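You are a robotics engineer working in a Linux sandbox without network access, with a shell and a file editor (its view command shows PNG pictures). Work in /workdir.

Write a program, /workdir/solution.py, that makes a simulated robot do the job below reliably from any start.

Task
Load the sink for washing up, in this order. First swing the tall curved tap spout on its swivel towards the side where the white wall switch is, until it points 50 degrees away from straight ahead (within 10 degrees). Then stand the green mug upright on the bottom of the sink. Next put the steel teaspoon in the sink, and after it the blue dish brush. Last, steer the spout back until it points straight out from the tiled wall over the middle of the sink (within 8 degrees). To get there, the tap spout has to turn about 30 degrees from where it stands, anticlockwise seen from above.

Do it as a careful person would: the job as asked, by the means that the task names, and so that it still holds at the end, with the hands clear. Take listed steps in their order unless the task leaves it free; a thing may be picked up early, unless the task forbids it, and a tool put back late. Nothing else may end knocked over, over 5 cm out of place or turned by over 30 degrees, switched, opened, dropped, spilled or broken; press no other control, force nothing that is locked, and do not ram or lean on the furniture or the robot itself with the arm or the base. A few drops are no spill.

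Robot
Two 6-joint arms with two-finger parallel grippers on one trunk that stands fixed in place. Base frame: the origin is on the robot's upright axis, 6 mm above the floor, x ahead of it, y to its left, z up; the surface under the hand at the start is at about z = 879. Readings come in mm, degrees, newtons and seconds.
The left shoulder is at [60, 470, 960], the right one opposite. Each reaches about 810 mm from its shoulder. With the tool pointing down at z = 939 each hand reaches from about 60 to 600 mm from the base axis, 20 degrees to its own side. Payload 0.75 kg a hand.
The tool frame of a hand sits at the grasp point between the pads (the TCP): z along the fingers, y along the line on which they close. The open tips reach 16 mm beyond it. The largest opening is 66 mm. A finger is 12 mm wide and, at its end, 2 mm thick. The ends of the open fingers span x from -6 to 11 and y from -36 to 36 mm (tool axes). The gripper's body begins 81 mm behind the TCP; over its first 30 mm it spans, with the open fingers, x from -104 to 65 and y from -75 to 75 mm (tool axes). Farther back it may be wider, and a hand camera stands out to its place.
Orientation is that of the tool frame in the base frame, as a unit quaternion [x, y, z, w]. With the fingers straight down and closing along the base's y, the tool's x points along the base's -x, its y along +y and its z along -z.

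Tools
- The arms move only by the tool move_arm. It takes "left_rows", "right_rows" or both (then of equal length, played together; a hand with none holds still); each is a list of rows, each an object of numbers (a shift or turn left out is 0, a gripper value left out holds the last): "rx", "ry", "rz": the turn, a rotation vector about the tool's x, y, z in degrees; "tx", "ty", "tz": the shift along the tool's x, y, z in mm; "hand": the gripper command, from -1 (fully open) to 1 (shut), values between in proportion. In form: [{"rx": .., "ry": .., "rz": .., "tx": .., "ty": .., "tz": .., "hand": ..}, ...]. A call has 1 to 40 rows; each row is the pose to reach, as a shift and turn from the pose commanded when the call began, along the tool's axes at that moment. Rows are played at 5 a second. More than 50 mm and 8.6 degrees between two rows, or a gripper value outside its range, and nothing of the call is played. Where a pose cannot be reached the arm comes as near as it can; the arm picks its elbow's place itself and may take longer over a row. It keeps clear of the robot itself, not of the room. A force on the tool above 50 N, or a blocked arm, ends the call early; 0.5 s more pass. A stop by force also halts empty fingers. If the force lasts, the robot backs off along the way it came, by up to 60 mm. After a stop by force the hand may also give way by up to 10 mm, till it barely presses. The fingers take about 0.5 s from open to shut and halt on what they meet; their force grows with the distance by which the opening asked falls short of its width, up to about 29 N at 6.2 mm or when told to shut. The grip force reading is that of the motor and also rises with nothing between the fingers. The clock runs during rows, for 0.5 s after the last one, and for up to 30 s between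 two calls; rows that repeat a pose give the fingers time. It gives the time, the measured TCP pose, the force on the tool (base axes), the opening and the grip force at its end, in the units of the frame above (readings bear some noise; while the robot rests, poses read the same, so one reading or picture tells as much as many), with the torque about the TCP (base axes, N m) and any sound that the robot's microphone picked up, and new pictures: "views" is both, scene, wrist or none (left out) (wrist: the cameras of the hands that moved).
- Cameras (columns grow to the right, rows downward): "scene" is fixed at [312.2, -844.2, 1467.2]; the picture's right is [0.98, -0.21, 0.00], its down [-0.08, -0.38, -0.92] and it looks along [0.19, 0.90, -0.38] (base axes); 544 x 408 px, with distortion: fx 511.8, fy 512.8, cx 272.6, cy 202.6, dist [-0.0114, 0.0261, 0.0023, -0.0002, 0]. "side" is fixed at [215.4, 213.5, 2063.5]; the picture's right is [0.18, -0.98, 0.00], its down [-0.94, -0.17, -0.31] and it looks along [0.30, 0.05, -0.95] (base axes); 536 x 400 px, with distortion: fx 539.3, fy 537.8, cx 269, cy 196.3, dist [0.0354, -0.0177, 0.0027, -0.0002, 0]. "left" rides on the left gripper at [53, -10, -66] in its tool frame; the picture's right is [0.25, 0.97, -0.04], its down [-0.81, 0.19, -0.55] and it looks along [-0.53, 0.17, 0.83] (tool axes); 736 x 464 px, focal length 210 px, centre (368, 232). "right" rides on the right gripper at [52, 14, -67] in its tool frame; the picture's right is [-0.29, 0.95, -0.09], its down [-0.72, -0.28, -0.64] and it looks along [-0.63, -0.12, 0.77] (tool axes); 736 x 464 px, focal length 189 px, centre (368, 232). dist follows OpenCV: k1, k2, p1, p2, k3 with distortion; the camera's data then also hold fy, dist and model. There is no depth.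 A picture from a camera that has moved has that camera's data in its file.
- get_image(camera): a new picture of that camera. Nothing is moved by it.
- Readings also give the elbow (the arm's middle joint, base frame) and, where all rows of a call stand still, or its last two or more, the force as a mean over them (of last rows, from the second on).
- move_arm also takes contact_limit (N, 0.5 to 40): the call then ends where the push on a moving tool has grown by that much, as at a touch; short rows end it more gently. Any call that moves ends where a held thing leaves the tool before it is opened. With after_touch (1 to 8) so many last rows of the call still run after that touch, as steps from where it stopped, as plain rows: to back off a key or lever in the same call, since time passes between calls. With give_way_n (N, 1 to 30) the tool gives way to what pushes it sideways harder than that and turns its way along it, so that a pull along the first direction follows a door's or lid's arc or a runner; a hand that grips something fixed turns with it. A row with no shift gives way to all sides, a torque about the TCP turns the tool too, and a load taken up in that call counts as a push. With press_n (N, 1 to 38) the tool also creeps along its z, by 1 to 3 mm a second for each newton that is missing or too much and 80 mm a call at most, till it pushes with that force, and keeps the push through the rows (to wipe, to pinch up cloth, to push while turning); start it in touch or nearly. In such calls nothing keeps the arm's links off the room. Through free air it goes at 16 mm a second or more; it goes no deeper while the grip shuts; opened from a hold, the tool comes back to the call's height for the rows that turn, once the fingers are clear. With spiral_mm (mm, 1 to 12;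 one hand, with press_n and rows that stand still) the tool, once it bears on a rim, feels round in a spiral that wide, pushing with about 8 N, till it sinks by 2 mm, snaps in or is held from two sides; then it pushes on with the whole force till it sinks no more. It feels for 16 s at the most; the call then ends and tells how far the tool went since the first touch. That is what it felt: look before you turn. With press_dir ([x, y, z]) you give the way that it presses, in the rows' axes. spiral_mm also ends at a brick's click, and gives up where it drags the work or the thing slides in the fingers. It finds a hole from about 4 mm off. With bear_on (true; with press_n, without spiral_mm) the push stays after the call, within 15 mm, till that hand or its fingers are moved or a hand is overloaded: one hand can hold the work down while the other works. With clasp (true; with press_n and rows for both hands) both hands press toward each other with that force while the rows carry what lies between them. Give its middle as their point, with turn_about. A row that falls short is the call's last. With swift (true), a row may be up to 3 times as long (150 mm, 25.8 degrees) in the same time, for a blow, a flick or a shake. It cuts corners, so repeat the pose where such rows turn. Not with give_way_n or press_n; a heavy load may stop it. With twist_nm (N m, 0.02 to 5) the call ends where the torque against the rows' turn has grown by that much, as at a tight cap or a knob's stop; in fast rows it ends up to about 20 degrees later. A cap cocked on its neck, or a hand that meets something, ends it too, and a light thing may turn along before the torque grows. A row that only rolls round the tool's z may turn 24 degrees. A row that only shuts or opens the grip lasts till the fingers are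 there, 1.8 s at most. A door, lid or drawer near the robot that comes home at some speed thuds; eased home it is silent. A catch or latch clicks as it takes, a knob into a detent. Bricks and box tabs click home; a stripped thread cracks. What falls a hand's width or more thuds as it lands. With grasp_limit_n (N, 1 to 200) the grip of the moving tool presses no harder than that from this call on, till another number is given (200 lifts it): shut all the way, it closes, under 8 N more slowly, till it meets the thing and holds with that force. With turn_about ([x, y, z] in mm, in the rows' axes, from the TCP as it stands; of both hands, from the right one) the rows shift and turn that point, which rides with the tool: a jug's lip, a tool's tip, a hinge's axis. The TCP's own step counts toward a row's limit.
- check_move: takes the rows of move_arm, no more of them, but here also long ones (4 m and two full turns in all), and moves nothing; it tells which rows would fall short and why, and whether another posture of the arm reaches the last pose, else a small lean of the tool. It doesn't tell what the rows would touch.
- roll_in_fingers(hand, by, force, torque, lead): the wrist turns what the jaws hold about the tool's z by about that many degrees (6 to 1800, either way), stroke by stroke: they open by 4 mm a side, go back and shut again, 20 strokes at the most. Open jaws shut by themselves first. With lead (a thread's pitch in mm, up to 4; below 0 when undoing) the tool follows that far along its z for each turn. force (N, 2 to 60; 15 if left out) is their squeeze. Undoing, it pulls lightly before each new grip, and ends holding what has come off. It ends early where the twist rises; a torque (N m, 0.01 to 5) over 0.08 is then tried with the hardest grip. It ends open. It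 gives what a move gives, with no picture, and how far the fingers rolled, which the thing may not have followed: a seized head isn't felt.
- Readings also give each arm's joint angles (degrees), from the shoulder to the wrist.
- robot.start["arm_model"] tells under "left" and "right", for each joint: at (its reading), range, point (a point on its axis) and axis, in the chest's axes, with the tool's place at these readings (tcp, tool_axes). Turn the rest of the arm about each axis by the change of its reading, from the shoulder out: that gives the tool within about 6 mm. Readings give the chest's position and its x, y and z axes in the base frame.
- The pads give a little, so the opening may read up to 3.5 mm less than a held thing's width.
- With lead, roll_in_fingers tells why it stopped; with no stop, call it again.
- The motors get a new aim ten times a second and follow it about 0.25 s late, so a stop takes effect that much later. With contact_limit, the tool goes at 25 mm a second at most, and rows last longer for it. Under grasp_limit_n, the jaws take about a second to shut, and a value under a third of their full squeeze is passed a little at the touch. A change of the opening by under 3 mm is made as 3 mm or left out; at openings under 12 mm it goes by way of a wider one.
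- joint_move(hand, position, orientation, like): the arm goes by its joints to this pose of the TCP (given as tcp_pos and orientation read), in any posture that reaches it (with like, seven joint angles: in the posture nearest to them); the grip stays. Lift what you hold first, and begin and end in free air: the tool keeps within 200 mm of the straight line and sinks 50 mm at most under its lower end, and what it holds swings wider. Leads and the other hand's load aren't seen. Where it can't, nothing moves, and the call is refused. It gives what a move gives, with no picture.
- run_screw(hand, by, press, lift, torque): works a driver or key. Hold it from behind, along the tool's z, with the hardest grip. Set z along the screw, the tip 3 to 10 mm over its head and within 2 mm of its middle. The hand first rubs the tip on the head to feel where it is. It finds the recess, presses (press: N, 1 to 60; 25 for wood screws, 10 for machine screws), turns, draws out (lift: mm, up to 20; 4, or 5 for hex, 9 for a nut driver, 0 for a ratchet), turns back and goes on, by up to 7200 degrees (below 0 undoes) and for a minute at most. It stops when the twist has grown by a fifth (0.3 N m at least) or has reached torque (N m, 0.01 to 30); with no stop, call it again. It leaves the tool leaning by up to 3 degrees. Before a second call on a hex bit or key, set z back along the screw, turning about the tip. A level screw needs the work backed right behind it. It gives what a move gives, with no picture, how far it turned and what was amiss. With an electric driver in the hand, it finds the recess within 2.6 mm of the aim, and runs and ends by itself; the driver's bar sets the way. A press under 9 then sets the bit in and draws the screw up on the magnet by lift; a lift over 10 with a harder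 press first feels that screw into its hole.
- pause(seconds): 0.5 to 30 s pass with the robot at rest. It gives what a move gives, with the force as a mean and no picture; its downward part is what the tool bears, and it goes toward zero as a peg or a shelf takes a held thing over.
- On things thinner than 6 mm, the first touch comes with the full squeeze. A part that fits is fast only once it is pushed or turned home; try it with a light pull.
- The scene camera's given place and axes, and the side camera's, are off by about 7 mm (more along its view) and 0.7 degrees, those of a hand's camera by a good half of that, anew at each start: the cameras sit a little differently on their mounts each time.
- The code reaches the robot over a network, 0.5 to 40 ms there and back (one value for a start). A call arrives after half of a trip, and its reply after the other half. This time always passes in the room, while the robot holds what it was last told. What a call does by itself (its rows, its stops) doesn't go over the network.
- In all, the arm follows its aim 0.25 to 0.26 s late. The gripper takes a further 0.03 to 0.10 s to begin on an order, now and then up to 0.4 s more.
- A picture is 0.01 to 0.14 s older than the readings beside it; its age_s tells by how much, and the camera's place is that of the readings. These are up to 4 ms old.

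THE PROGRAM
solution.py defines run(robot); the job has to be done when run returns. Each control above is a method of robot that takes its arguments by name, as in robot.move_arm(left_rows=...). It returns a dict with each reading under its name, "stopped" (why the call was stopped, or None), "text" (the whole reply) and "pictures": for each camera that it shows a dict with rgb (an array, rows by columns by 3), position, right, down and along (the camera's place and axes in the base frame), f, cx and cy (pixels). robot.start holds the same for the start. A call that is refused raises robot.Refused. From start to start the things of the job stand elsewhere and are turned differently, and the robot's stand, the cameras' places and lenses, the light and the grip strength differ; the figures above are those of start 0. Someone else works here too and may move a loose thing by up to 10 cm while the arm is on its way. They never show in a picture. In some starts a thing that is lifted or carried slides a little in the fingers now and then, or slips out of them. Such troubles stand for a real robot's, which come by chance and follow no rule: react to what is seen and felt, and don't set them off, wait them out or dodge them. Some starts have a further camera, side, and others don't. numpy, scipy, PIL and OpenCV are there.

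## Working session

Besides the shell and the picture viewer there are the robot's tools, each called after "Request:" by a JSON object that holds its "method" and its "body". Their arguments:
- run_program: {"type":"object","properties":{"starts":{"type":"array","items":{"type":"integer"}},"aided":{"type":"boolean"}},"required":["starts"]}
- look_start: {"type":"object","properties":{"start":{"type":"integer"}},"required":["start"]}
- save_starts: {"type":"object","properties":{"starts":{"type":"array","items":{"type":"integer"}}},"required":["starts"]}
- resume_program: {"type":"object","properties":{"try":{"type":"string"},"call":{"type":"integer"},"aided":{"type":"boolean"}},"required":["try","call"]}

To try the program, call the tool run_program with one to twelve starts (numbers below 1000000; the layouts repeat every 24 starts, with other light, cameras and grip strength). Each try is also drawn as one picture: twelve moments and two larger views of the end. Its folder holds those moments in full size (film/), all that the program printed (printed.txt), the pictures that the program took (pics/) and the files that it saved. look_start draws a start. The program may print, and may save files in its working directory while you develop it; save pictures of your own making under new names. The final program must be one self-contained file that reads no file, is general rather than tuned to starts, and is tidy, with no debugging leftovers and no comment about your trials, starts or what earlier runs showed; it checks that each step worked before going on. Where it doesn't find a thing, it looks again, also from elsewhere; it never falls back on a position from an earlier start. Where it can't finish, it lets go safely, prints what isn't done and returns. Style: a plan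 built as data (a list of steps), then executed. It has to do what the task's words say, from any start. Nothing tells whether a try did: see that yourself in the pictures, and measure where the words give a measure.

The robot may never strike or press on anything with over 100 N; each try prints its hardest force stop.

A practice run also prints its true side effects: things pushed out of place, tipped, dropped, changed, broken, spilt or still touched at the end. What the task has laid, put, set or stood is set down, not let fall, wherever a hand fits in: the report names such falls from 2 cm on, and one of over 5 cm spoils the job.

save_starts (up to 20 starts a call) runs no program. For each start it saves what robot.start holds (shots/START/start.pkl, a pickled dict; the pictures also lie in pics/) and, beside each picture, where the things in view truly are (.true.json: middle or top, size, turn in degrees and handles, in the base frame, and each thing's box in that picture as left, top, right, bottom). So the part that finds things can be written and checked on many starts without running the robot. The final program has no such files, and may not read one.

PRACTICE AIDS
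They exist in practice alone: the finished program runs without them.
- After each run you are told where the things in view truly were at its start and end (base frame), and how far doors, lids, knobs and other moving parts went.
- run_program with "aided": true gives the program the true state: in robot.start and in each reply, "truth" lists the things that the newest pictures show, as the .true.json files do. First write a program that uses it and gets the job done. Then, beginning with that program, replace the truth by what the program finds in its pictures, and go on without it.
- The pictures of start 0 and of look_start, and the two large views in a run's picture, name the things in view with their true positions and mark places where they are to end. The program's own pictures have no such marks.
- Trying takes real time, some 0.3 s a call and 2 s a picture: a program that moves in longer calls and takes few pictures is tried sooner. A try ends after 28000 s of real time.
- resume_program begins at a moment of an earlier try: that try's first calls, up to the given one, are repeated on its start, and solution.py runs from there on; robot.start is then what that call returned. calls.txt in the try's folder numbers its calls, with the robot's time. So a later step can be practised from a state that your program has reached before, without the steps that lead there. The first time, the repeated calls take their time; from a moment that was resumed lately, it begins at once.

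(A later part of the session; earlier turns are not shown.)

View /workdir/runs/022_start110/film.png

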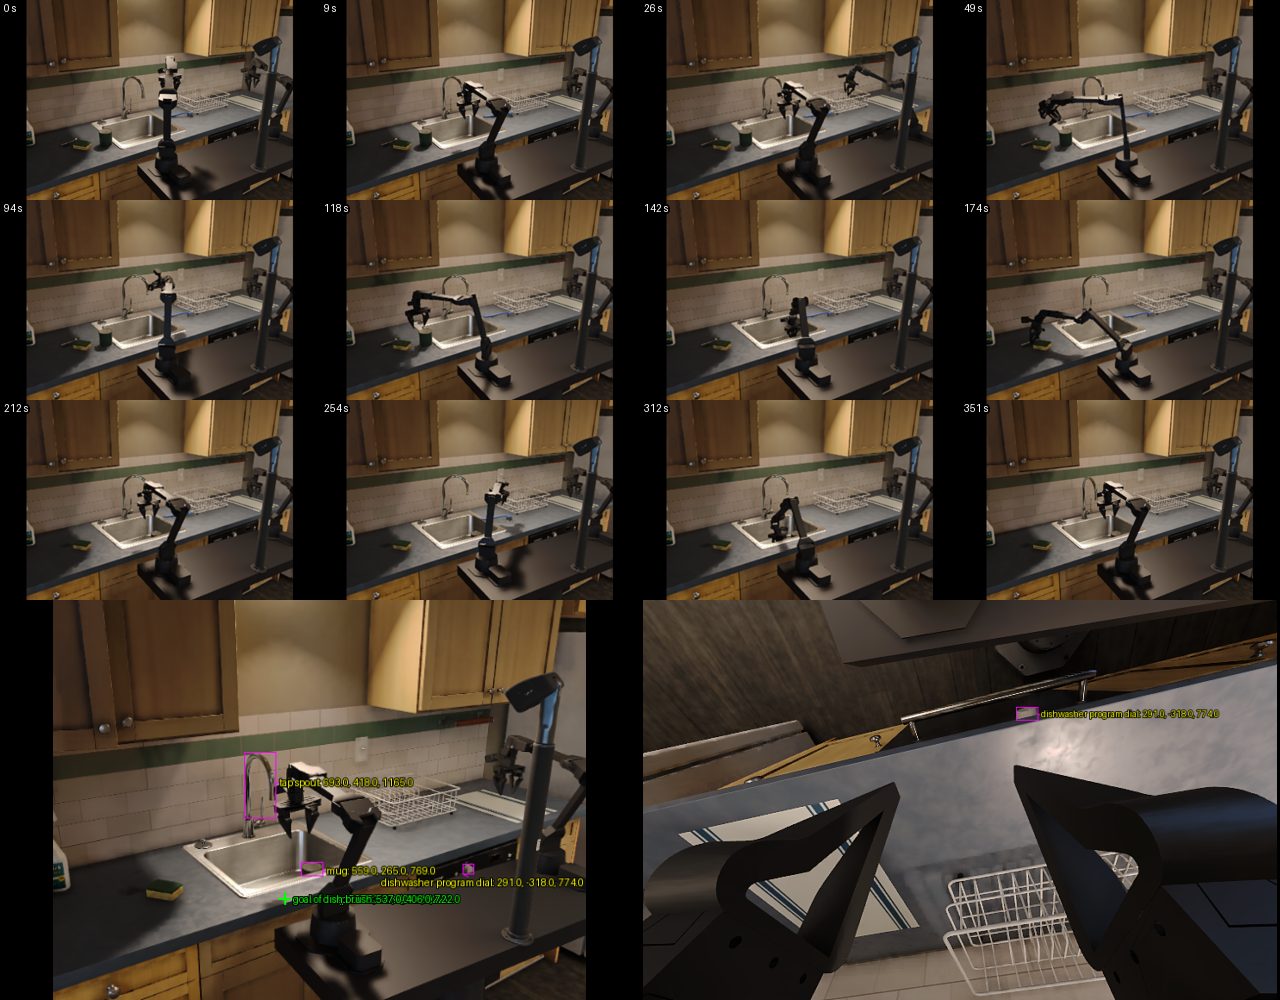

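View /workdir/runs/022_start112/film.png

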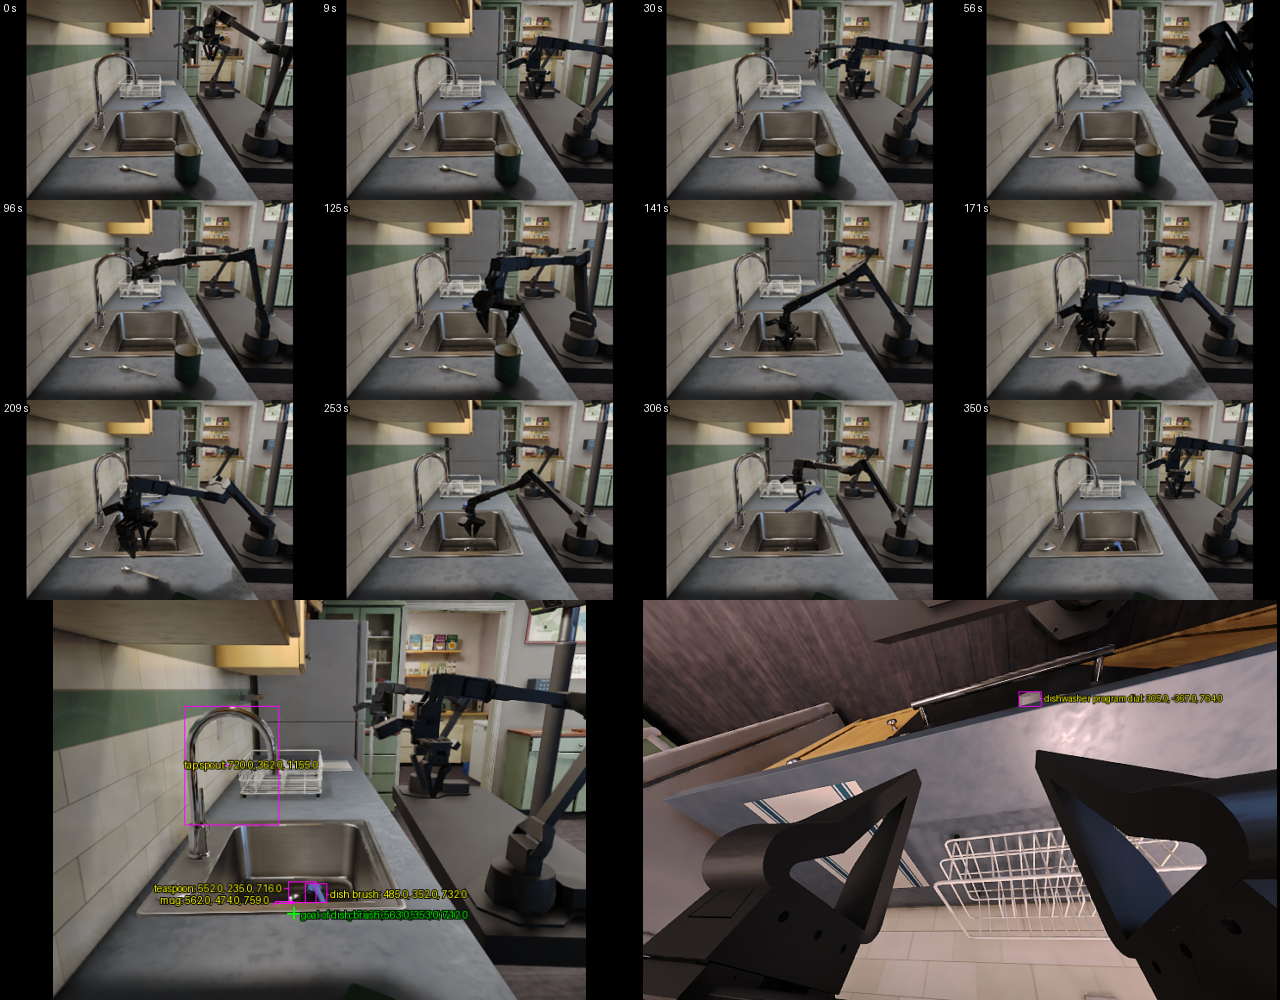

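```bash
cd /workdir && cp solution.py old/solution_v3.py && cp -r src old/src_022 && ls runs/022_start110 runs/022_start110/film && grep -n -i "left the tool" -B8 -A6 runs/022_start110/calls.txt | cut -c1-220; grep -n -i "left the tool" -B8 -A6 runs/022_start112/calls.txt | cut -c1-220; head -5 runs/022_start110/calls.txt
```

```text
runs/022_start110:
calls.txt
film
film.png
pics
printed.txt
solution.py

runs/022_start110/film:
00_0s.png
01_9s.png
02_26s.png
03_49s.png
04_94s.png
05_118s.png
06_142s.png
07_174s.png
08_212s.png
09_254s.png
10_312s.png
11_351s.png
1 0.1 s get_image
2 0.1 s get_image
3 0.2 s get_image
4 0.2 s get_image
5 6.0 s move_arm
```

Request:
{"method": "run_program", "body": {"starts": [120,121,122,123,124,125,126,127,128,129,130,131]}}

```text
start 120: the program ran to its end; ended at 340 s after 149 calls; force stops 0; side effects: none; picture: runs/023_start120/film.png
truly, at the start (base frame, mm): tap spout middle [732.0, 227.0, 1151.0], turned to 20.0 degrees (shut 0.0, open 60.0); mug middle [397.0, 636.0, 925.0], turned 106.0 degrees; sink bowl inside top [570.0, 254.0, 709.0], turned -90.0 degrees; teaspoon middle [601.0, 611.0, 883.0], turned -33.0 degrees; dish brush middle [472.0, -98.0, 899.0], turned -148.0 degrees; dish rack middle [562.0, -470.0, 942.0], turned -90.0 degrees
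truly, at the end (base frame, mm): tap spout middle [727.0, 254.0, 1151.0], turned to -0.6 degrees (shut 0.0, open 60.0); mug middle [515.0, 136.0, 755.0], turned 42.0 degrees; sink bowl inside top [570.0, 254.0, 709.0], turned -90.0 degrees; teaspoon middle [508.0, 356.0, 713.0], turned -137.0 degrees; dish brush middle [640.0, 324.0, 729.0], turned -49.0 degrees; dishwasher program dial middle [267.0, -448.0, 760.0], turned to 0.0 degrees (shut 0.0, open 240.0); dish rack middle [562.0, -470.0, 942.0], turned -90.0 degrees; sponge middle [334.0, 780.0, 895.0]
truly, parts that move: tap spout turns from 0 (shut) to 60 (open) degrees: 20 at the start, -0.6 to 48.6 on the way, -0.6 at the end; surface spray trigger turns from 0 (shut) to 20 (open) degrees: -0 at the start, -0 to -0 on the way, -0 at the end; tap lever turns from 0 (shut) to 40 (open) degrees: 0 at the start, 0 to 0 on the way, 0 at the end; right sink counter sink cupboard door turns from 0 (shut) to 94 (open) degrees: 0 at the start, 0 to 0 on the way, 0 at the end; second sink counter drawer slides from 0 (shut) to 475 (open) mm: 0 at the start, 0 to 0 on the way, 0 at the end; left sink counter sink cupboard door turns from 0 (shut) to 94 (open) degrees: 0 at the start, 0 to 0 on the way, 0 at the end; dishwasher program dial turns from 0 (shut) to 240 (open) degrees: 0 at the start, 0 to 0 on the way, 0 at the end
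All steps are done.

start 121: the program ran to its end; ended at 537 s after 217 calls; force stops 0; side effects: none; picture: runs/023_start121/film.png
truly, at the start (base frame, mm): tap spout middle [760.0, -218.0, 1158.0], turned to 20.0 degrees (shut 0.0, open 60.0); mug middle [395.0, 228.0, 931.0], turned 68.0 degrees; sink bowl inside top [603.0, -172.0, 715.0], turned -97.0 degrees; teaspoon middle [518.0, 221.0, 889.0], turned 3.0 degrees; dish brush middle [388.0, -504.0, 905.0], turned -12.0 degrees; sponge middle [459.0, 372.0, 902.0]
truly, at the end (base frame, mm): tap spout middle [759.0, -192.0, 1158.0], turned to 0.8 degrees (shut 0.0, open 60.0); mug middle [568.0, -81.0, 761.0], turned 47.0 degrees; sink bowl inside top [603.0, -172.0, 715.0], turned -97.0 degrees; teaspoon middle [521.0, -259.0, 719.0], turned -68.0 degrees; dish brush middle [638.0, -268.0, 735.0], turned 44.0 degrees; sponge middle [459.0, 372.0, 902.0]
truly, parts that move: tap spout turns from 0 (shut) to 60 (open) degrees: 20 at the start, 0.8 to 48.2 on the way, 0.8 at the end; top sink counter drawer slides from 0 (shut) to 475 (open) mm: 0 at the start, 0 to 0 on the way, 0 at the end; surface spray trigger turns from 0 (shut) to 20 (open) degrees: -0 at the start, -0 to -0 on the way, -0 at the end; tap lever turns from 0 (shut) to 40 (open) degrees: 0 at the start, 0 to 0 on the way, 0 at the end; second sink counter drawer slides from 0 (shut) to 475 (open) mm: 0 at the start, 0 to 0 on the way, 0 at the end; right sink counter sink cupboard door turns from 0 (shut) to 94 (open) degrees: 0 at the start, 0 to 0 on the way, 0 at the end
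All steps are done.

start 122: the program ran to its end; ended at 395 s after 152 calls; force stops 0; side effects: none; picture: runs/023_start122/film.png
truly, at the start (base frame, mm): tap spout middle [698.0, 28.0, 1152.0], turned to 20.0 degrees (shut 0.0, open 60.0); mug middle [354.0, 398.0, 926.0], turned 85.0 degrees; sink bowl inside top [536.0, 53.0, 710.0], turned -89.0 degrees; teaspoon middle [538.0, 441.0, 883.0], turned -156.0 degrees; dish brush middle [410.0, -333.0, 899.0], turned -24.0 degrees; sponge middle [324.0, 545.0, 896.0]; dish rack middle [506.0, -671.0, 942.0], turned -89.0 degrees
truly, at the end (base frame, mm): tap spout middle [693.0, 55.0, 1152.0], turned to -0.4 degrees (shut 0.0, open 60.0); mug middle [614.0, 182.0, 756.0], turned 75.0 degrees; sink bowl inside top [536.0, 53.0, 710.0], turned -89.0 degrees; teaspoon middle [455.0, 124.0, 713.0], turned -120.0 degrees; dish brush middle [533.0, -60.0, 729.0], turned -177.0 degrees; sponge middle [324.0, 545.0, 896.0]; dish rack middle [506.0, -671.0, 942.0], turned -89.0 degrees
truly, parts that move: tap spout turns from 0 (shut) to 60 (open) degrees: 20 at the start, -0.4 to 49.5 on the way, -0.4 at the end; surface spray trigger turns from 0 (shut) to 20 (open) degrees: -0 at the start, -0 to -0 on the way, -0 at the end; top sink counter drawer slides from 0 (shut) to 475 (open) mm: 0 at the start, 0 to 0 on the way, 0 at the end; tap lever turns from 0 (shut) to 40 (open) degrees: 0 at the start, 0 to 0 on the way, 0 at the end; dishwasher program dial turns from 0 (shut) to 240 (open) degrees: 0 at the start, 0 to 0 on the way, 0 at the end
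All steps are done.

start 123: the program ran to its end; ended at 425 s after 168 calls; force stops 0; side effects: none; picture: runs/023_start123/film.png
truly, at the start (base frame, mm): tap spout middle [768.0, 339.0, 1151.0], turned to 20.0 degrees (shut 0.0, open 60.0); mug middle [316.0, 691.0, 925.0], turned -16.0 degrees; sink bowl inside top [604.0, 346.0, 709.0], turned -83.0 degrees; teaspoon middle [585.0, 703.0, 883.0], turned 171.0 degrees; dish brush middle [545.0, -110.0, 899.0], turned -168.0 degrees; dishwasher program dial middle [390.0, -387.0, 760.0], turned to 0.0 degrees (shut 0.0, open 240.0); dishwasher power button middle [391.0, -327.0, 754.0], slid to -0.0 (shut 0.0, open 2.0)
truly, at the end (base frame, mm): tap spout middle [760.0, 366.0, 1151.0], turned to -0.6 degrees (shut 0.0, open 60.0); mug middle [554.0, 464.0, 755.0], turned -141.0 degrees; sink bowl inside top [604.0, 346.0, 709.0], turned -83.0 degrees; teaspoon middle [544.0, 248.0, 713.0], turned 65.0 degrees; dish brush middle [566.0, 316.0, 729.0], turned 136.0 degrees; dishwasher program dial middle [390.0, -387.0, 760.0], turned to 0.0 degrees (shut 0.0, open 240.0); dishwasher power button middle [391.0, -327.0, 754.0], slid to -0.0 (shut 0.0, open 2.0)
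truly, parts that move: tap spout turns from 0 (shut) to 60 (open) degrees: 20 at the start, -0.6 to 49.5 on the way, -0.6 at the end; dishwasher program dial turns from 0 (shut) to 240 (open) degrees: 0 at the start, 0 to 0 on the way, 0 at the end; dishwasher power button slides from 0 (shut) to 2 (open) mm: -0 at the start, -0 to -0 on the way, -0 at the end; surface spray trigger turns from 0 (shut) to 20 (open) degrees: -0 at the start, -0 to -0 on the way, -0 at the end; tap lever turns from 0 (shut) to 40 (open) degrees: 0 at the start, 0 to 0 on the way, 0 at the end; top sink counter drawer slides from 0 (shut) to 475 (open) mm: 0 at the start, 0 to 0 on the way, 0 at the end; right sink counter sink cupboard door turns from 0 (shut) to 94 (open) degrees: 0 at the start, 0 to 0 on the way, 0 at the end
All steps are done.

start 124: the program ran to its end; ended at 435 s after 188 calls; force stops 0; side effects: none; picture: runs/023_start124/film.png
truly, at the start (base frame, mm): tap spout middle [802.0, -239.0, 1156.0], turned to 20.0 degrees (shut 0.0, open 60.0); mug middle [442.0, 137.0, 929.0], turned -24.0 degrees; sink bowl inside top [643.0, -199.0, 713.0], turned -95.0 degrees; teaspoon middle [657.0, 196.0, 887.0], turned -139.0 degrees; dish brush middle [335.0, -659.0, 903.0], turned -88.0 degrees; sponge middle [432.0, 291.0, 900.0]
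truly, at the end (base frame, mm): tap spout middle [799.0, -214.0, 1156.0], turned to 1.2 degrees (shut 0.0, open 60.0); mug middle [560.0, -83.0, 759.0], turned 81.0 degrees; sink bowl inside top [643.0, -199.0, 713.0], turned -95.0 degrees; teaspoon middle [559.0, -311.0, 717.0], turned 77.0 degrees; dish brush middle [617.0, -155.0, 733.0], turned 57.0 degrees; sponge middle [432.0, 291.0, 900.0]
truly, parts that move: tap spout turns from 0 (shut) to 60 (open) degrees: 20 at the start, 1.2 to 48.3 on the way, 1.2 at the end; top sink counter drawer slides from 0 (shut) to 475 (open) mm: 0 at the start, 0 to 0 on the way, 0 at the end; surface spray trigger turns from 0 (shut) to 20 (open) degrees: -0 at the start, -0 to -0 on the way, -0 at the end; tap lever turns from 0 (shut) to 40 (open) degrees: 0 at the start, 0 to 0 on the way, 0 at the end; left sink counter sink cupboard door turns from 0 (shut) to 94 (open) degrees: 0 at the start, 0 to 0 on the way, 0 at the end; second sink counter drawer slides from 0 (shut) to 475 (open) mm: 0 at the start, 0 to 0 on the way, 0 at the end; right sink counter sink cupboard door turns from 0 (shut) to 94 (open) degrees: 0 at the start, 0 to 0 on the way, 0 at the end; dishwasher program dial turns from 0 (shut) to 240 (open) degrees: 0 at the start, 0 to 0 on the way, 0 at the end
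Setback while trying to put the dish brush in the sink: the brush is not where it was
All steps are done.

start 125: the program ran to its end; ended at 540 s after 232 calls; force stops 0; side effects: none; picture: runs/023_start125/film.png
truly, at the start (base frame, mm): tap spout middle [748.0, -156.0, 1148.0], turned to 20.0 degrees (shut 0.0, open 60.0); mug middle [491.0, 202.0, 922.0], turned -126.0 degrees; sink bowl inside top [589.0, -118.0, 706.0], turned -94.0 degrees; teaspoon middle [697.0, 292.0, 879.0], turned -170.0 degrees; dish brush middle [441.0, -537.0, 895.0], turned 92.0 degrees; sponge middle [503.0, 391.0, 892.0]; surface spray trigger middle [703.0, 639.0, 1101.0], turned to -0.0 degrees (shut 0.0, open 20.0)
truly, at the end (base frame, mm): tap spout middle [746.0, -130.0, 1148.0], turned to 0.3 degrees (shut 0.0, open 60.0); mug middle [513.0, -25.0, 752.0], turned -171.0 degrees; sink bowl inside top [589.0, -118.0, 706.0], turned -94.0 degrees; teaspoon middle [504.0, -205.0, 709.0], turned 137.0 degrees; dish brush middle [598.0, -212.0, 725.0], turned -136.0 degrees; sponge middle [503.0, 391.0, 892.0]
truly, parts that move: tap spout turns from 0 (shut) to 60 (open) degrees: 20 at the start, 0.3 to 49.2 on the way, 0.3 at the end; surface spray trigger turns from 0 (shut) to 20 (open) degrees: -0 at the start, -0 to -0 on the way, -0 at the end; tap lever turns from 0 (shut) to 40 (open) degrees: 0 at the start, 0 to 0 on the way, 0 at the end; top sink counter drawer slides from 0 (shut) to 475 (open) mm: 0 at the start, 0 to 0 on the way, 0 at the end
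Setback while trying to put the teaspoon in the sink: the teaspoon is not where it was
Setback while trying to put the dish brush in the sink: the brush is not where it was
All steps are done.

start 126: the program ran to its end; ended at 358 s after 151 calls; force stops 0; side effects: none; picture: runs/023_start126/film.png
truly, at the start (base frame, mm): tap spout middle [737.0, -91.0, 1154.0], turned to 20.0 degrees (shut 0.0, open 60.0); mug middle [285.0, 275.0, 928.0], turned 76.0 degrees; sink bowl inside top [573.0, -80.0, 712.0], turned -85.0 degrees; teaspoon middle [503.0, 244.0, 885.0], turned 139.0 degrees; dish brush middle [409.0, -471.0, 902.0], turned 55.0 degrees; sponge middle [309.0, 440.0, 898.0]; surface spray middle [577.0, 669.0, 1017.0], turned -40.0 degrees
truly, at the end (base frame, mm): tap spout middle [730.0, -67.0, 1154.0], turned to 1.0 degrees (shut 0.0, open 60.0); mug middle [532.0, 20.0, 758.0], turned -15.0 degrees; sink bowl inside top [573.0, -80.0, 712.0], turned -85.0 degrees; teaspoon middle [498.0, -168.0, 715.0], turned -126.0 degrees; dish brush middle [557.0, -134.0, 732.0], turned -34.0 degrees; sponge middle [309.0, 440.0, 898.0]; surface spray trigger middle [549.0, 692.0, 1107.0], turned to -0.0 degrees (shut 0.0, open 20.0); surface spray middle [577.0, 669.0, 1017.0], turned -40.0 degrees
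truly, parts that move: tap spout turns from 0 (shut) to 60 (open) degrees: 20 at the start, 1 to 49.2 on the way, 1 at the end; surface spray trigger turns from 0 (shut) to 20 (open) degrees: -0 at the start, -0 to -0 on the way, -0 at the end; tap lever turns from 0 (shut) to 40 (open) degrees: 0 at the start, 0 to 0 on the way, 0 at the end; left sink counter sink cupboard door turns from 0 (shut) to 94 (open) degrees: 0 at the start, 0 to 0 on the way, 0 at the end; right sink counter sink cupboard door turns from 0 (shut) to 94 (open) degrees: 0 at the start, 0 to 0 on the way, 0 at the end
All steps are done.

start 127: the program ran to its end; ended at 459 s after 197 calls; force stops 0; side effects: none; picture: runs/023_start127/film.png
truly, at the start (base frame, mm): tap spout middle [749.0, -154.0, 1148.0], turned to 20.0 degrees (shut 0.0, open 60.0); mug middle [387.0, 211.0, 921.0], turned -64.0 degrees; sink bowl inside top [590.0, -116.0, 705.0], turned -94.0 degrees; teaspoon middle [610.0, 183.0, 879.0], turned 87.0 degrees; dish brush middle [523.0, -464.0, 895.0], turned 25.0 degrees; sponge middle [498.0, 361.0, 892.0]
truly, at the end (base frame, mm): tap spout middle [747.0, -128.0, 1148.0], turned to 0.3 degrees (shut 0.0, open 60.0); mug middle [540.0, -20.0, 751.0], turned -19.0 degrees; sink bowl inside top [590.0, -116.0, 705.0], turned -94.0 degrees; teaspoon middle [579.0, -233.0, 708.0], turned 90.0 degrees; dish brush middle [567.0, -149.0, 725.0], turned 20.0 degrees; sponge middle [498.0, 361.0, 892.0]
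truly, parts that move: tap spout turns from 0 (shut) to 60 (open) degrees: 20 at the start, 0.3 to 48.7 on the way, 0.3 at the end; surface spray trigger turns from 0 (shut) to 20 (open) degrees: -0 at the start, -0 to -0 on the way, -0 at the end; top sink counter drawer slides from 0 (shut) to 475 (open) mm: 0 at the start, 0 to 0 on the way, 0 at the end; tap lever turns from 0 (shut) to 40 (open) degrees: 0 at the start, 0 to 0 on the way, 0 at the end; left sink counter sink cupboard door turns from 0 (shut) to 94 (open) degrees: 0 at the start, 0 to 0 on the way, 0 at the end; right sink counter sink cupboard door turns from 0 (shut) to 94 (open) degrees: 0 at the start, 0 to 0 on the way, 0 at the end
Setback while trying to put the teaspoon in the sink: the left arm stopped in row 7 (left hand): the held thing left the tool; the commanded pose is now the measured one
Setback while trying to put the teaspoon in the sink: the teaspoon slipped out of the fingers
All steps are done.

start 128: the program ran to its end; ended at 423 s after 186 calls; force stops 0; side effects: none; picture: runs/023_start128/film.png
truly, at the start (base frame, mm): tap spout middle [724.0, -196.0, 1167.0], turned to 20.0 degrees (shut 0.0, open 60.0); mug middle [347.0, 214.0, 941.0], turned 0.0 degrees; sink bowl inside top [563.0, -166.0, 725.0], turned -91.0 degrees; teaspoon middle [532.0, 197.0, 898.0], turned 25.0 degrees; dish brush middle [386.0, -502.0, 915.0], turned -151.0 degrees; sponge middle [357.0, 399.0, 911.0]
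truly, at the end (base frame, mm): tap spout middle [720.0, -169.0, 1167.0], turned to 0.3 degrees (shut 0.0, open 60.0); mug middle [489.0, -33.0, 771.0], turned 29.0 degrees; sink bowl inside top [563.0, -166.0, 725.0], turned -91.0 degrees; teaspoon middle [559.0, -283.0, 728.0], turned -15.0 degrees; dish brush middle [511.0, -211.0, 745.0], turned -100.0 degrees; sponge middle [357.0, 399.0, 911.0]
truly, parts that move: tap spout turns from 0 (shut) to 60 (open) degrees: 20 at the start, 0.3 to 49.3 on the way, 0.3 at the end; tap lever turns from 0 (shut) to 40 (open) degrees: 0 at the start, 0 to 0 on the way, 0 at the end; surface spray trigger turns from 0 (shut) to 20 (open) degrees: -0 at the start, -0 to -0 on the way, -0 at the end
Setback while trying to stand the mug in the sink: the mug is not where it was
All steps are done.

start 129: the program ran to its end; ended at 427 s after 188 calls; force stops 0; side effects: none; picture: runs/023_start129/film.png
truly, at the start (base frame, mm): tap spout middle [772.0, -236.0, 1157.0], turned to 20.0 degrees (shut 0.0, open 60.0); mug middle [344.0, 124.0, 931.0], turned -2.0 degrees; sink bowl inside top [608.0, -226.0, 715.0], turned -84.0 degrees; teaspoon middle [519.0, 188.0, 889.0], turned 89.0 degrees; dish brush middle [472.0, -579.0, 905.0], turned 166.0 degrees; sponge middle [345.0, 282.0, 901.0]; surface spray trigger middle [697.0, 514.0, 1110.0], turned to -0.0 degrees (shut 0.0, open 20.0); surface spray middle [694.0, 477.0, 1020.0], turned -94.0 degrees; top sink counter drawer middle [473.0, 447.0, 757.0], slid to 0.0 (shut 0.0, open 475.0)
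truly, at the end (base frame, mm): tap spout middle [765.0, -211.0, 1157.0], turned to 0.8 degrees (shut 0.0, open 60.0); mug middle [540.0, -140.0, 761.0], turned -88.0 degrees; sink bowl inside top [608.0, -226.0, 715.0], turned -84.0 degrees; teaspoon middle [536.0, -285.0, 719.0], turned 59.0 degrees; dish brush middle [643.0, -326.0, 735.0], turned -136.0 degrees; sponge middle [345.0, 282.0, 901.0]; top sink counter drawer middle [473.0, 447.0, 757.0], slid to 0.0 (shut 0.0, open 475.0); surface spray middle [694.0, 477.0, 1020.0], turned -94.0 degrees
truly, parts that move: tap spout turns from 0 (shut) to 60 (open) degrees: 20 at the start, 0.8 to 49.7 on the way, 0.8 at the end; surface spray trigger turns from 0 (shut) to 20 (open) degrees: -0 at the start, -0 to -0 on the way, -0 at the end; top sink counter drawer slides from 0 (shut) to 475 (open) mm: 0 at the start, 0 to 0 on the way, 0 at the end; tap lever turns from 0 (shut) to 40 (open) degrees: 0 at the start, 0 to 0 on the way, 0 at the end; second sink counter drawer slides from 0 (shut) to 475 (open) mm: 0 at the start, 0 to 0 on the way, 0 at the end; right sink counter sink cupboard door turns from 0 (shut) to 94 (open) degrees: 0 at the start, 0 to 0 on the way, 0 at the end
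All steps are done.

start 130: the program ran to its end; ended at 396 s after 178 calls; force stops 0; side effects: none; picture: runs/023_start130/film.png
truly, at the start (base frame, mm): tap spout middle [772.0, -154.0, 1149.0], turned to 20.0 degrees (shut 0.0, open 60.0); mug middle [391.0, 217.0, 923.0], turned 115.0 degrees; sink bowl inside top [611.0, -124.0, 707.0], turned -91.0 degrees; teaspoon middle [524.0, 214.0, 880.0], turned 116.0 degrees; dish brush middle [503.0, -491.0, 896.0], turned 146.0 degrees; sponge middle [549.0, 397.0, 893.0]
truly, at the end (base frame, mm): tap spout middle [768.0, -128.0, 1149.0], turned to 0.8 degrees (shut 0.0, open 60.0); mug middle [533.0, -63.0, 753.0], turned 143.0 degrees; sink bowl inside top [611.0, -124.0, 707.0], turned -91.0 degrees; teaspoon middle [540.0, -235.0, 710.0], turned -118.0 degrees; dish brush middle [579.0, -180.0, 726.0], turned 163.0 degrees; sponge middle [549.0, 397.0, 893.0]
truly, parts that move: tap spout turns from 0 (shut) to 60 (open) degrees: 20 at the start, 0.8 to 49.5 on the way, 0.8 at the end; surface spray trigger turns from 0 (shut) to 20 (open) degrees: -0 at the start, -0 to -0 on the way, -0 at the end; tap lever turns from 0 (shut) to 40 (open) degrees: 0 at the start, 0 to 0 on the way, 0 at the end
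All steps are done.

start 131: the program ran to its end; ended at 334 s after 147 calls; force stops 0; side effects: none; picture: runs/023_start131/film.png
truly, at the start (base frame, mm): tap spout middle [745.0, -120.0, 1164.0], turned to 20.0 degrees (shut 0.0, open 60.0); mug middle [334.0, 227.0, 938.0], turned -8.0 degrees; sink bowl inside top [583.0, -95.0, 722.0], turned -89.0 degrees; teaspoon middle [677.0, 326.0, 895.0], turned 31.0 degrees; dish brush middle [395.0, -528.0, 911.0], turned 16.0 degrees; sponge middle [463.0, 442.0, 908.0]
truly, at the end (base frame, mm): tap spout middle [740.0, -94.0, 1164.0], turned to 0.4 degrees (shut 0.0, open 60.0); mug middle [561.0, 16.0, 768.0], turned -26.0 degrees; sink bowl inside top [583.0, -95.0, 722.0], turned -89.0 degrees; teaspoon middle [518.0, -212.0, 725.0], turned -146.0 degrees; dish brush middle [544.0, -158.0, 741.0], turned 125.0 degrees; sponge middle [463.0, 442.0, 908.0]
truly, parts that move: tap spout turns from 0 (shut) to 60 (open) degrees: 20 at the start, 0.4 to 48.5 on the way, 0.4 at the end; surface spray trigger turns from 0 (shut) to 20 (open) degrees: -0 at the start, -0 to -0 on the way, -0 at the end; tap lever turns from 0 (shut) to 40 (open) degrees: 0 at the start, 0 to 0 on the way, 0 at the end; left sink counter sink cupboard door turns from 0 (shut) to 94 (open) degrees: 0 at the start, 0 to 0 on the way, 0 at the end; right sink counter sink cupboard door turns from 0 (shut) to 94 (open) degrees: 0 at the start, 0 to 0 on the way, 0 at the end
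All steps are done.
```

```bash
cd /workdir && cat src/10_geometry.py src/20_kinematics.py src/30_world.py
```

```text
# ---------------------------------------------------------------- geometry

def pose(rotation=np.eye(3), position=(0, 0, 0)):
    frame = np.eye(4)
    frame[:3, :3] = rotation
    frame[:3, 3] = position
    return frame


def shift(x=0.0, y=0.0, z=0.0):
    """A shifted frame; arrays give a stack of them."""
    positions = np.stack(np.broadcast_arrays(x, y, z), -1)
    frames = np.zeros(positions.shape[:-1] + (1, 1)) + np.eye(4)
    frames[..., :3, 3] = positions
    return frames


def turn(axis, degrees):
    """A turned frame; an array gives a stack of them."""
    c, s = np.cos(np.radians(degrees)), np.sin(np.radians(degrees))
    i, j = {"x": (1, 2), "y": (2, 0), "z": (0, 1)}[axis]
    frames = np.zeros(np.shape(degrees) + (1, 1)) + np.eye(4)
    frames[..., i, i] = frames[..., j, j] = c
    frames[..., j, i], frames[..., i, j] = s, -s
    return frames


def inverse(frame):
    return pose(frame[:3, :3].T, -frame[:3, :3].T @ frame[:3, 3])


def apply(frame, points):
    return np.asarray(points, float) @ frame[:3, :3].T + frame[:3, 3]


def spread(frames, points):
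    """The points carried by each frame of a stack."""
    return points @ np.swapaxes(frames[..., :3, :3], -1, -2) + frames[..., None, :3, 3]


def nudged(frame, step):
    """The frame shifted by step[:3] and turned about its own origin by step[3:]."""
    rotation = cv2.Rodrigues(np.radians(np.asarray(step[3:6], float)))[0]
    return pose(rotation @ frame[:3, :3], frame[:3, 3] + step[:3])


def step_between(first, second):
    """The step for which nudged(first, step) is second."""
    spin = Rotation.from_matrix(second[:3, :3] @ first[:3, :3].T).as_rotvec(degrees=True)
    return np.concatenate([second[:3, 3] - first[:3, 3], spin])


def unit(vectors):
    return vectors / np.maximum(norm(vectors, axis=-1, keepdims=True), 1e-9)


def heading(vector):
    return math.degrees(math.atan2(vector[1], vector[0]))


def box_points(xs, ys, zs, pitch=24.0):
    axes = [np.linspace(low, high, int(math.ceil((high - low) / pitch)) + 1) for low, high in (xs, ys, zs)]
    return np.stack(np.meshgrid(*axes), -1).reshape(-1, 3)


def ring(radius, height, count):
    angles = np.arange(count) * 2 * np.pi / count
    return np.stack([radius * np.cos(angles), radius * np.sin(angles), np.full(count, float(height))], 1)


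# ---------------------------------------------------------------- arm kinematics

def elbow_in_base(hand, joints):
    return (shift(*SHOULDER[hand]) @ turn("z", joints[..., 0]) @ turn("y", joints[..., 1])
            @ shift(ELBOW_OFFSET, 0, UPPER_ARM) @ turn("y", joints[..., 2] - 90))


def tool_in_base(hand, joints):
    return (elbow_in_base(hand, joints) @ shift(FOREARM) @ turn("x", joints[..., 3])
            @ turn("y", joints[..., 4]) @ turn("x", joints[..., 5]) @ (shift(HAND_LENGTH) @ turn("y", 90)))


def joints_for(hand, tools):
    """Elbow-up joint angles for tool poses in the base frame, and the reach left in hand (mm)."""
    wrist = tools[..., :3, 3] - HAND_LENGTH * tools[..., :3, 2] - SHOULDER[hand]
    upper, kink = math.hypot(UPPER_ARM, ELBOW_OFFSET), math.atan2(ELBOW_OFFSET, UPPER_ARM)
    span = norm(wrist, axis=-1)
    bend = np.arccos(np.clip((span ** 2 - upper ** 2 - FOREARM ** 2) / (2 * upper * FOREARM), -1, 1))
    slope = np.arctan2(norm(wrist[..., :2], axis=-1), wrist[..., 2])
    waist = np.degrees(np.arctan2(wrist[..., 1], wrist[..., 0]))
    shoulder = np.degrees(slope - np.arctan2(FOREARM * np.sin(bend), upper + FOREARM * np.cos(bend)) - kink)
    elbow = np.degrees(bend + kink)
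    rest = turn("y", 90 - shoulder - elbow) @ turn("z", -waist) @ tools @ turn("y", -90)
    twist = np.degrees(np.arctan2(rest[..., 1, 0], -rest[..., 2, 0]))
    pitch = np.degrees(np.arccos(np.clip(rest[..., 0, 0], -1, 1)))
    roll = np.degrees(np.arctan2(rest[..., 0, 1], rest[..., 0, 2]))
    return np.stack([waist, shoulder, elbow, twist, pitch, roll], -1), upper + FOREARM - span


# The gripper in its tool frame: rail, motor and wrist, the two camera brackets; a finger's sections.
GRIPPER_BOXES = (((-38, 38), (-75, 75), (-104, -81)), ((-30, 30), (-34, 34), (-224, -128)),
                 ((38, 66), (-32, 32), (-92, -60)), ((-112, -42), (-23, 23), (-138, -92)))
FINGER_BLADE = np.array([(x, y, z) for xs, ys, z in (((-5, 7), (0, 2), 16), ((-9, 13), (0, 11), -8),
                                                     ((-14, 19), (0, 22), -32)) for x in xs for y in ys], float)
FINGER_ROOT = np.array([(x, y, z) for x in (-17, 21) for y, z in
                        ((0, -33), (23, -30), (30, -36), (33, -46), (29, -58), (23, -76), (0, -76))], float)


def both_fingers(part, opening):
    return [(part + (0, opening / 2, 0)) * (1, side, 1) for side in (1, -1)]


# ---------------------------------------------------------------- the things and the room

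Block = namedtuple("Block", "xs ys zs corner", defaults=(0.0,))

MUG_RADIUS, MUG_HEIGHT, MUG_WALL = 41.0, 92.0, 4.0
# Each shape in its own frame: z = 0 underneath, x towards the handle, bowl, head or the tiles. The cupboards
# include room for doors that stand ajar; the hands keep out of the unexplored space until it has been seen.
SHAPES = {
    "mug": (Block((-41, 41), (-41, 41), (0, 92), 41), Block((41, 78), (-7, 7), (20, 82))),
    "teaspoon": (Block((-68, 25), (-6, 6), (0, 7)), Block((25, 68), (-14, 14), (0, 7))),
    "brush": (Block((-125, 75), (-12, 12), (0, 36)), Block((75, 125), (-25, 25), (0, 40), 25)),
    "sponge": (Block((-47, 47), (-33, 33), (0, 34)),),
    "bottle": (Block((-60, 60), (-60, 60), (0, 275), 60),),
    "rack": (Block((-160, 160), (-210, 210), (0, 127), 25),),
    "spout": (Block((-202, 12), (-12, 12), (SPOUT_MOUTH, 363)),),
    "tap": (Block((-25, 25), (-85, 25), (0, 170)), Block((-12, 12), (-12, 12), (0, 260), 12)),
    "cupboards": (Block((-185, WALL), (205, 950), (470, 1200)), Block((-200, WALL), (-1500, -560), (470, 1200))),
    "unexplored": (Block((-30, WALL), (-1500, 950), (0, 365)), Block((COUNTER_FRONT, WALL), (-1500, 950), (0, 125))),
}


def outline_distance(points, centre, half, corner):
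    """Signed distance in plan from a rectangle with rounded corners."""
    x = np.abs(points[..., 0] - centre[0]) - half[0] + corner
    y = np.abs(points[..., 1] - centre[1]) - half[1] + corner
    return np.hypot(np.maximum(x, 0), np.maximum(y, 0)) + np.minimum(np.maximum(x, y), 0) - corner


def shape_distance(name, frame, points):
    local = apply(inverse(frame), points)
    nearest = np.inf
    for block in SHAPES[name]:
        centre, half = np.mean(block[:3], 1), np.ptp(block[:3], 1) / 2
        flat = outline_distance(local, centre, half, block.corner)
        tall = np.abs(local[..., 2] - centre[2]) - half[2]
        nearest = np.minimum(nearest, np.hypot(np.maximum(flat, 0), np.maximum(tall, 0))
                             + np.minimum(np.maximum(flat, tall), 0))
    return nearest


def shape_points(name):
    parts = []
    for block in SHAPES[name]:
        if block.corner:
            parts += [ring(block.corner, z, 10) + (np.mean(block.xs), 0, 0) for z in block.zs]
        else:
            parts.append(box_points(*block[:3], pitch=42))
    return np.vstack(parts)


def inside_bowl(points):
    """How far inside the bowl's wall the points are, in plan."""
    taper = np.clip(-points[..., 2] / BOWL_DEPTH, 0, 1) * (BOWL_TOP[1] - BOWL_FLOOR[1])
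    return -outline_distance(points, (0, 0), BOWL_TOP, BOWL_CORNER) - taper


def in_sink(frame):
    return frame[2, 3] < -60 and inside_bowl(frame[:3, 3]) > 0


def spout_frame(angle):
    return shift(TAP_X) @ turn("z", angle)


class Room:
    """What is believed to stand where, and how far points keep from it."""

    def __init__(self):
        self.frames = {"tap": shift(TAP_X), "cupboards": np.eye(4), "unexplored": np.eye(4)}

    def distance(self, points, skip=None, landing=False):
        """With landing, the surface right under the points does not count."""
        inside = inside_bowl(points)
        height = points[..., 2] + (45 if landing else 0)
        nearest = np.where(height > 0, np.hypot(height, np.maximum(inside, 0)),
                           np.minimum(np.maximum(inside, height), height + BOWL_DEPTH))
        nearest = np.minimum(nearest, np.minimum(WALL - points[..., 0], COUNTER_END - points[..., 1]))
        for name, frame in self.frames.items():
            if name != skip:
                nearest = np.minimum(nearest, shape_distance(name, frame, points))
        return nearest
```

```bash
cd /workdir && cat src/40_camera.py
```

```text
# ---------------------------------------------------------------- cameras and their calibration

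class Link:
    """The robot, and its newest readings."""

    def __init__(self, robot):
        self.robot, self.reading = robot, robot.start

    def call(self, control, **arguments):
        try:
            self.reading = getattr(self.robot, control)(**arguments)
        except self.robot.Refused as refusal:
            raise Setback(f"{control} was refused: {refusal}") from None
        return self.reading

    def picture(self, camera):
        return self.robot.get_image(camera=camera)["pictures"][camera]

    def joints(self, hand):
        return np.delete(self.reading[hand + "_joint angles"], 2) * JOINT_SIGN[hand]


class View:
    """A picture, its camera's pose in the kitchen, and a mask of where the robot does not hide it."""

    def __init__(self, camera, picture, link):
        self.camera = camera
        self.colour = np.log(np.asarray(picture["rgb"], np.float32) + 12)
        self.focal = np.array([picture["f"], picture.get("fy", picture["f"])])
        self.centre = np.array([picture["cx"], picture["cy"]]) - 0.5
        self.lens = np.array(picture.get("dist", np.zeros(5)), float)
        axes = Rotation.from_matrix(np.array([picture["right"], picture["down"], picture["along"]]).T)
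        self.stated = pose(axes.as_matrix(), picture["position"])
        self.joints = {hand: link.joints(hand) for hand in HANDS}
        self.frame = None
        self.unhidden = np.ones(self.colour.shape[:2], np.uint8)
        if camera in HANDS:
            self.stated = inverse(tool_in_base(camera, self.joints[camera])) @ self.stated
            opening = link.reading[camera + "_gripper_width"]
            for part in both_fingers(FINGER_BLADE, opening) + both_fingers(FINGER_ROOT, opening):
                self.hide(part, self.stated, 11)

    def project(self, points, frame=None):
        """Pixels and depths of points; what is behind the camera lands far outside the picture."""
        local = apply(inverse(self.frame if frame is None else frame), points)
        depth = local[..., 2]
        x, y = local[..., 0] / np.maximum(depth, 1), local[..., 1] / np.maximum(depth, 1)
        if self.lens.any():
            k1, k2, p1, p2, k3 = self.lens
            r2 = np.minimum(x * x + y * y, 1)
            gain = 1 + r2 * (k1 + r2 * (k2 + r2 * k3))
            x, y = (x * gain + 2 * p1 * x * y + p2 * (r2 + 2 * x * x),
                    y * gain + 2 * p2 * x * y + p1 * (r2 + 2 * y * y))
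        pixels = np.clip(np.stack([x, y], -1) * self.focal + self.centre, -4000, 4000)
        return np.where(depth[..., None] > 1, pixels, -4000), depth

    def eye_in(self, frames):
        return (self.frame[:3, 3] - frames[:, None, :3, 3]) @ frames[:, :3, :3]

    def hide(self, corners, frame=None, border=1):
        pixels, depth = self.project(corners, frame)
        if (depth > 1).sum() > 2:
            hull = cv2.convexHull(pixels[depth > 1].astype(np.int32))
            cv2.fillConvexPoly(self.unhidden, hull, 0)
            cv2.polylines(self.unhidden, [hull], True, 0, border)

    def without(self, things):
        """A copy in which the things, given as frames by name, are masked too."""
        view = copy.copy(self)
        view.unhidden = self.unhidden.copy()
        for name, frame in things.items():
            view.hide(apply(frame, shape_points(name)))
        return view

    def sees(self, points, pixels):
        """Which points are in the picture, and hidden neither by the robot nor by the bowl's rim."""
        eye = self.frame[:3, 3]
        at_rim = points + (eye - points) * (points[..., 2:] / np.minimum(points[..., 2:] - eye[2], -1))
        over_rim = (points[..., 2] > -6) | (eye[2] < 0) | (inside_bowl(at_rim) > 2)
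        return over_rim & (sampled(self.unhidden, pixels, cv2.INTER_NEAREST) > 0)


def sampled(image, pixels, mode=cv2.INTER_LINEAR):
    count = pixels.size // 2
    table = np.resize(pixels.astype(np.float32), (count // 1024 + 1, 1024, 2))
    values = cv2.remap(image, table, None, mode).reshape((-1,) + image.shape[2:])
    return values[:count].reshape(pixels.shape[:-1] + image.shape[2:])


ANY_STEP, BRIGHTER, DARK_LINE = 0, 1, 2


def edge_line(start, end, kind=ANY_STEP, bright_side=(0, 0, 0), pitch=10):
    """Rows of point, direction, the side that is brighter, and the kind of edge."""
    start, end = np.array(start, float), np.array(end, float)
    return [[*point, *unit(end - start), *bright_side, kind]
            for point in np.linspace(start, end, int(norm(end - start) / pitch) + 1)]


def edge_ring(centre, radius, count=24):
    return [[*(centre + radius * spoke), -spoke[1], spoke[0], 0, 0, 0, 0, ANY_STEP] for spoke in ring(1, 0, count)]


def fixture_edges():
    rows = edge_line((COUNTER_FRONT, -1100, 0), (COUNTER_FRONT, 900, 0), BRIGHTER, (1, 0, 0))
    rows += edge_line((WALL, -500, 0), (WALL, 900, 0), BRIGHTER, (0, 0, 1))
    for x, half, z in ((RIM_FRONT, 245, 0), (RIM_BACK, 245, 0), (-BOWL_TOP[0], 180, -3), (BOWL_TOP[0], 180, -3)):
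        rows += edge_line((x, -half, z), (x, half, z))
    for side in (1, -1):
        rows += edge_line((-200, side * RIM_SIDE, 0), (265, side * RIM_SIDE, 0))
        rows += edge_line((-135, side * BOWL_TOP[1], -3), (135, side * BOWL_TOP[1], -3))
    for course, bright in enumerate((0, 0, 0, -1, 1), 1):
        z = course * TILE_HEIGHT
        rows += edge_line((WALL, -1100, z), (WALL, 900, z), BRIGHTER if bright else DARK_LINE, (0, 0, bright), 20)
    for course in range(4):
        for column in range(-6, 6):
            y, z = TILE_JOINT + TILE_WIDTH * (column + course % 2 / 2), course * TILE_HEIGHT
            rows += edge_line((WALL, y, z + 18), (WALL, y, z + 60), DARK_LINE, pitch=20)
    return np.array(rows + edge_ring(np.array([DRAIN_X, 0, -BOWL_DEPTH - 4]), DRAIN_RADIUS))


FIXTURE_EDGES = fixture_edges()


def edge_candidates(view, edges, span):
    """Searches across each visible model edge. For every pixel offset, gives the nearest edge and its weight."""
    pixels, depth = view.project(edges[:, :3])
    seen = np.flatnonzero((depth > 30) & view.sees(edges[:, :3], pixels))
    seen = seen[np.unique(np.c_[pixels[seen] // 7, edges[seen, 3:6].round()], axis=0, return_index=True)[1]]
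    edges, pixels = edges[seen], pixels[seen]
    points, kind = edges[:, :3], edges[:, 9:]
    along = unit(view.project(points + edges[:, 3:6])[0] - pixels)
    across = along[:, ::-1] * (1, -1)
    across[((view.project(points + edges[:, 6:9])[0] - pixels) * across).sum(1) < 0] *= -1
    offsets = np.arange(-span, span + 1)
    patch = (pixels[:, None, None] + across[:, None, None] * offsets[:, None, None]
             + along[:, None, None] * np.linspace(-3, 3, 5)[:, None])
    profile = sampled(view.colour, patch).mean(2)
    unhidden = sampled(view.unhidden, patch, cv2.INTER_NEAREST).min(2)
    usable = ndimage.minimum_filter1d(unhidden, 7, axis=1, mode="constant")
    slope, grey = ndimage.correlate1d(profile, [-0.5, -0.7, 0, 0.7, 0.5], axis=1), profile.mean(2)
    groove = np.minimum(np.roll(grey, 2, 1), np.roll(grey, -2, 1)) - grey
    response = usable * np.select([kind == ANY_STEP, kind == BRIGHTER],
                                  [norm(slope, axis=2) / 0.2, slope[..., 0] / 0.15], groove / 0.03)
    before, after = np.roll(response, 1, 1), np.roll(response, -1, 1)
    peak = ((response > before) & (response >= after) & (response > 0.5)
            & (response > 0.6 * ndimage.maximum_filter1d(response, 7, axis=1)))
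    place = offsets + np.where(peak, 0.5 * (before - after) / np.minimum(before + after - 2 * response, -1e-6), 0)
    weight = peak * response ** 2 / (1 + response ** 2) * np.where(kind == DARK_LINE, 0.5, 1)
    nearest = ndimage.distance_transform_edt(~peak, (1e4, 1), return_distances=False, return_indices=True)[1]
    return points, across, np.take_along_axis(place, nearest, 1), np.take_along_axis(weight, nearest, 1)


def match_fixtures(view, spread_of_pose):
    """Moves view.frame until the fixtures' edges fall on the picture's. Gives a score and the information gained."""
    expected, prior = view.frame, np.linalg.inv(spread_of_pose)
    for span, blurs, tries, scatter in ((70, (14, 10, 7, 5, 4, 3, 3), 160, 1.2), (22, (4, 3, 2, 2, 1.5), 30, 0.2),
                                        (9, (1.5, 1.2, 1.2), 1, 0)):
        points, across, places, weights = edge_candidates(view, FIXTURE_EDGES, span)
        if len(points) < 20:
            view.frame = expected
            return 0.0, np.zeros((6, 6))
        pixels, rows = view.project(points)[0], np.arange(len(points))
        slopes = np.stack([((view.project(points, nudged(view.frame, step / 10))[0] - pixels) * across).sum(1) * 10
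                           for step in np.eye(6)], 1)
        squares = (slopes[:, :, None] * slopes[:, None]).reshape(-1, 36)
        so_far = step_between(expected, view.frame)
        steps = DICE.multivariate_normal(np.zeros(6), spread_of_pose, tries) * scatter
        steps[0] = 0
        for blur in blurs:
            moved = steps @ slopes.T
            column = np.clip(np.rint(moved).astype(int) + span, 0, 2 * span)
            goal = places[rows, column]
            weight = weights[rows, column] * np.exp(-0.5 * ((goal - moved) / blur) ** 2)
            information = (weight @ squares).reshape(-1, 6, 6) / (2.5 * blur) ** 2
            pull = (weight * goal) @ slopes / (2.5 * blur) ** 2 - prior @ so_far
            steps = np.linalg.solve(information + prior, pull[..., None])[..., 0]
        scores = (weight - 0.15).sum(1) - np.einsum("pi,ij,pj->p", steps + so_far, prior, steps + so_far)
        best = scores.argmax()
        view.frame = nudged(view.frame, steps[best])
    return scores[best], information[best]


class Calibration:
    """A Kalman filter over the kitchen's place, the joints' offsets and the cameras' mounting errors."""

    SLOTS = {"left": slice(4, 16), "right": slice(16, 28), "scene": slice(28, 34), "side": slice(34, 40)}
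    KITCHEN_SPREAD = [70, 45, 12, 6]
    ARM_SPREAD = [0.8, 0.8, 1.2, 2.5, 2, 2] + [3.5] * 3 + [0.35] * 3
    FIXED_SPREAD = [6] * 3 + [0.45] * 3
    PLAY = np.diag([1.5, 1.5, 1.5, 0.3, 0.3, 0.3]) ** 2

    def __init__(self, sideways=0.0):
        self.state = np.r_[USUAL_GAP - COUNTER_FRONT, sideways, USUAL_HEIGHT, np.zeros(37)]
        self.spread = np.diag(self.KITCHEN_SPREAD + self.ARM_SPREAD * 2 + self.FIXED_SPREAD * 2) ** 2.0

    def kitchen(self):
        return shift(*self.state[:3]) @ turn("z", self.state[3])

    def offsets(self, hand):
        return self.state[self.SLOTS[hand]][:6]

    def tool(self, hand, joints):
        return inverse(self.kitchen()) @ tool_in_base(hand, joints + self.offsets(hand))

    def elbow(self, hand, joints):
        return inverse(self.kitchen()) @ elbow_in_base(hand, joints + self.offsets(hand))

    def camera(self, view):
        mounted = nudged(view.stated, self.state[self.SLOTS[view.camera]][-6:])
        if view.camera in HANDS:
            return self.tool(view.camera, view.joints[view.camera]) @ mounted
        return inverse(self.kitchen()) @ mounted

    def absorb(self, view):
        """Places the view in the kitchen and learns from it. Gives how well the fixtures matched."""
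        state, expected = self.state, self.camera(view)
        slopes = np.zeros((6, len(state)))
        for i in np.r_[0:4, self.SLOTS[view.camera]]:
            self.state = state + 0.01 * (np.arange(len(state)) == i)
            slopes[:, i] = step_between(expected, self.camera(view)) * 100
        self.state, view.frame = state, expected
        pose_spread = slopes @ self.spread @ slopes.T + self.PLAY
        score, information = match_fixtures(view, pose_spread)
        if score < 8:
            view.frame = expected
            return 0.0
        prior = np.linalg.inv(pose_spread)
        gain = self.spread @ slopes.T @ prior
        self.state = state + gain @ step_between(expected, view.frame)
        self.spread = self.spread - gain @ (pose_spread - np.linalg.inv(information + prior)) @ gain.T
        self.spread = (self.spread + self.spread.T) / 2
        return score

    def update(self, view):
        """Absorbs the view. Where it fits clearly better with what was learnt so far in doubt, that fit holds."""
        doubt = np.r_[8.0, 8.0, 4.0, 0.5, np.zeros(36)]
        doubt[self.SLOTS[view.camera]] = self.ARM_SPREAD if view.camera in HANDS else self.FIXED_SPREAD
        doubter, second = copy.copy(self), copy.copy(view)
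        doubter.spread = self.spread + np.diag(doubt ** 2)
        if doubter.absorb(second) > self.absorb(view) + 15:
            self.state, self.spread, view.frame = doubter.state, doubter.spread, second.frame

    def start_from(self, views):
        """Tries the sink all along the robot's front, and adopts the place that fits best. Gives its score."""
        seeds = []
        for view in views:
            if view.camera not in HANDS:
                trials = [Calibration(sideways) for sideways in range(-490, 561, 70)]
                scores = [trial.absorb(view) for trial in trials]
                seeds += [(trials[i], scores[i], view) for i in np.argsort(scores)[-4:]]
        totals = [score + sum(trial.absorb(view) for view in views if view is not first)
                  for trial, score, first in seeds]
        best = seeds[int(np.argmax(totals))][0]
        self.state, self.spread = best.state, best.spread
        return max(totals)
```

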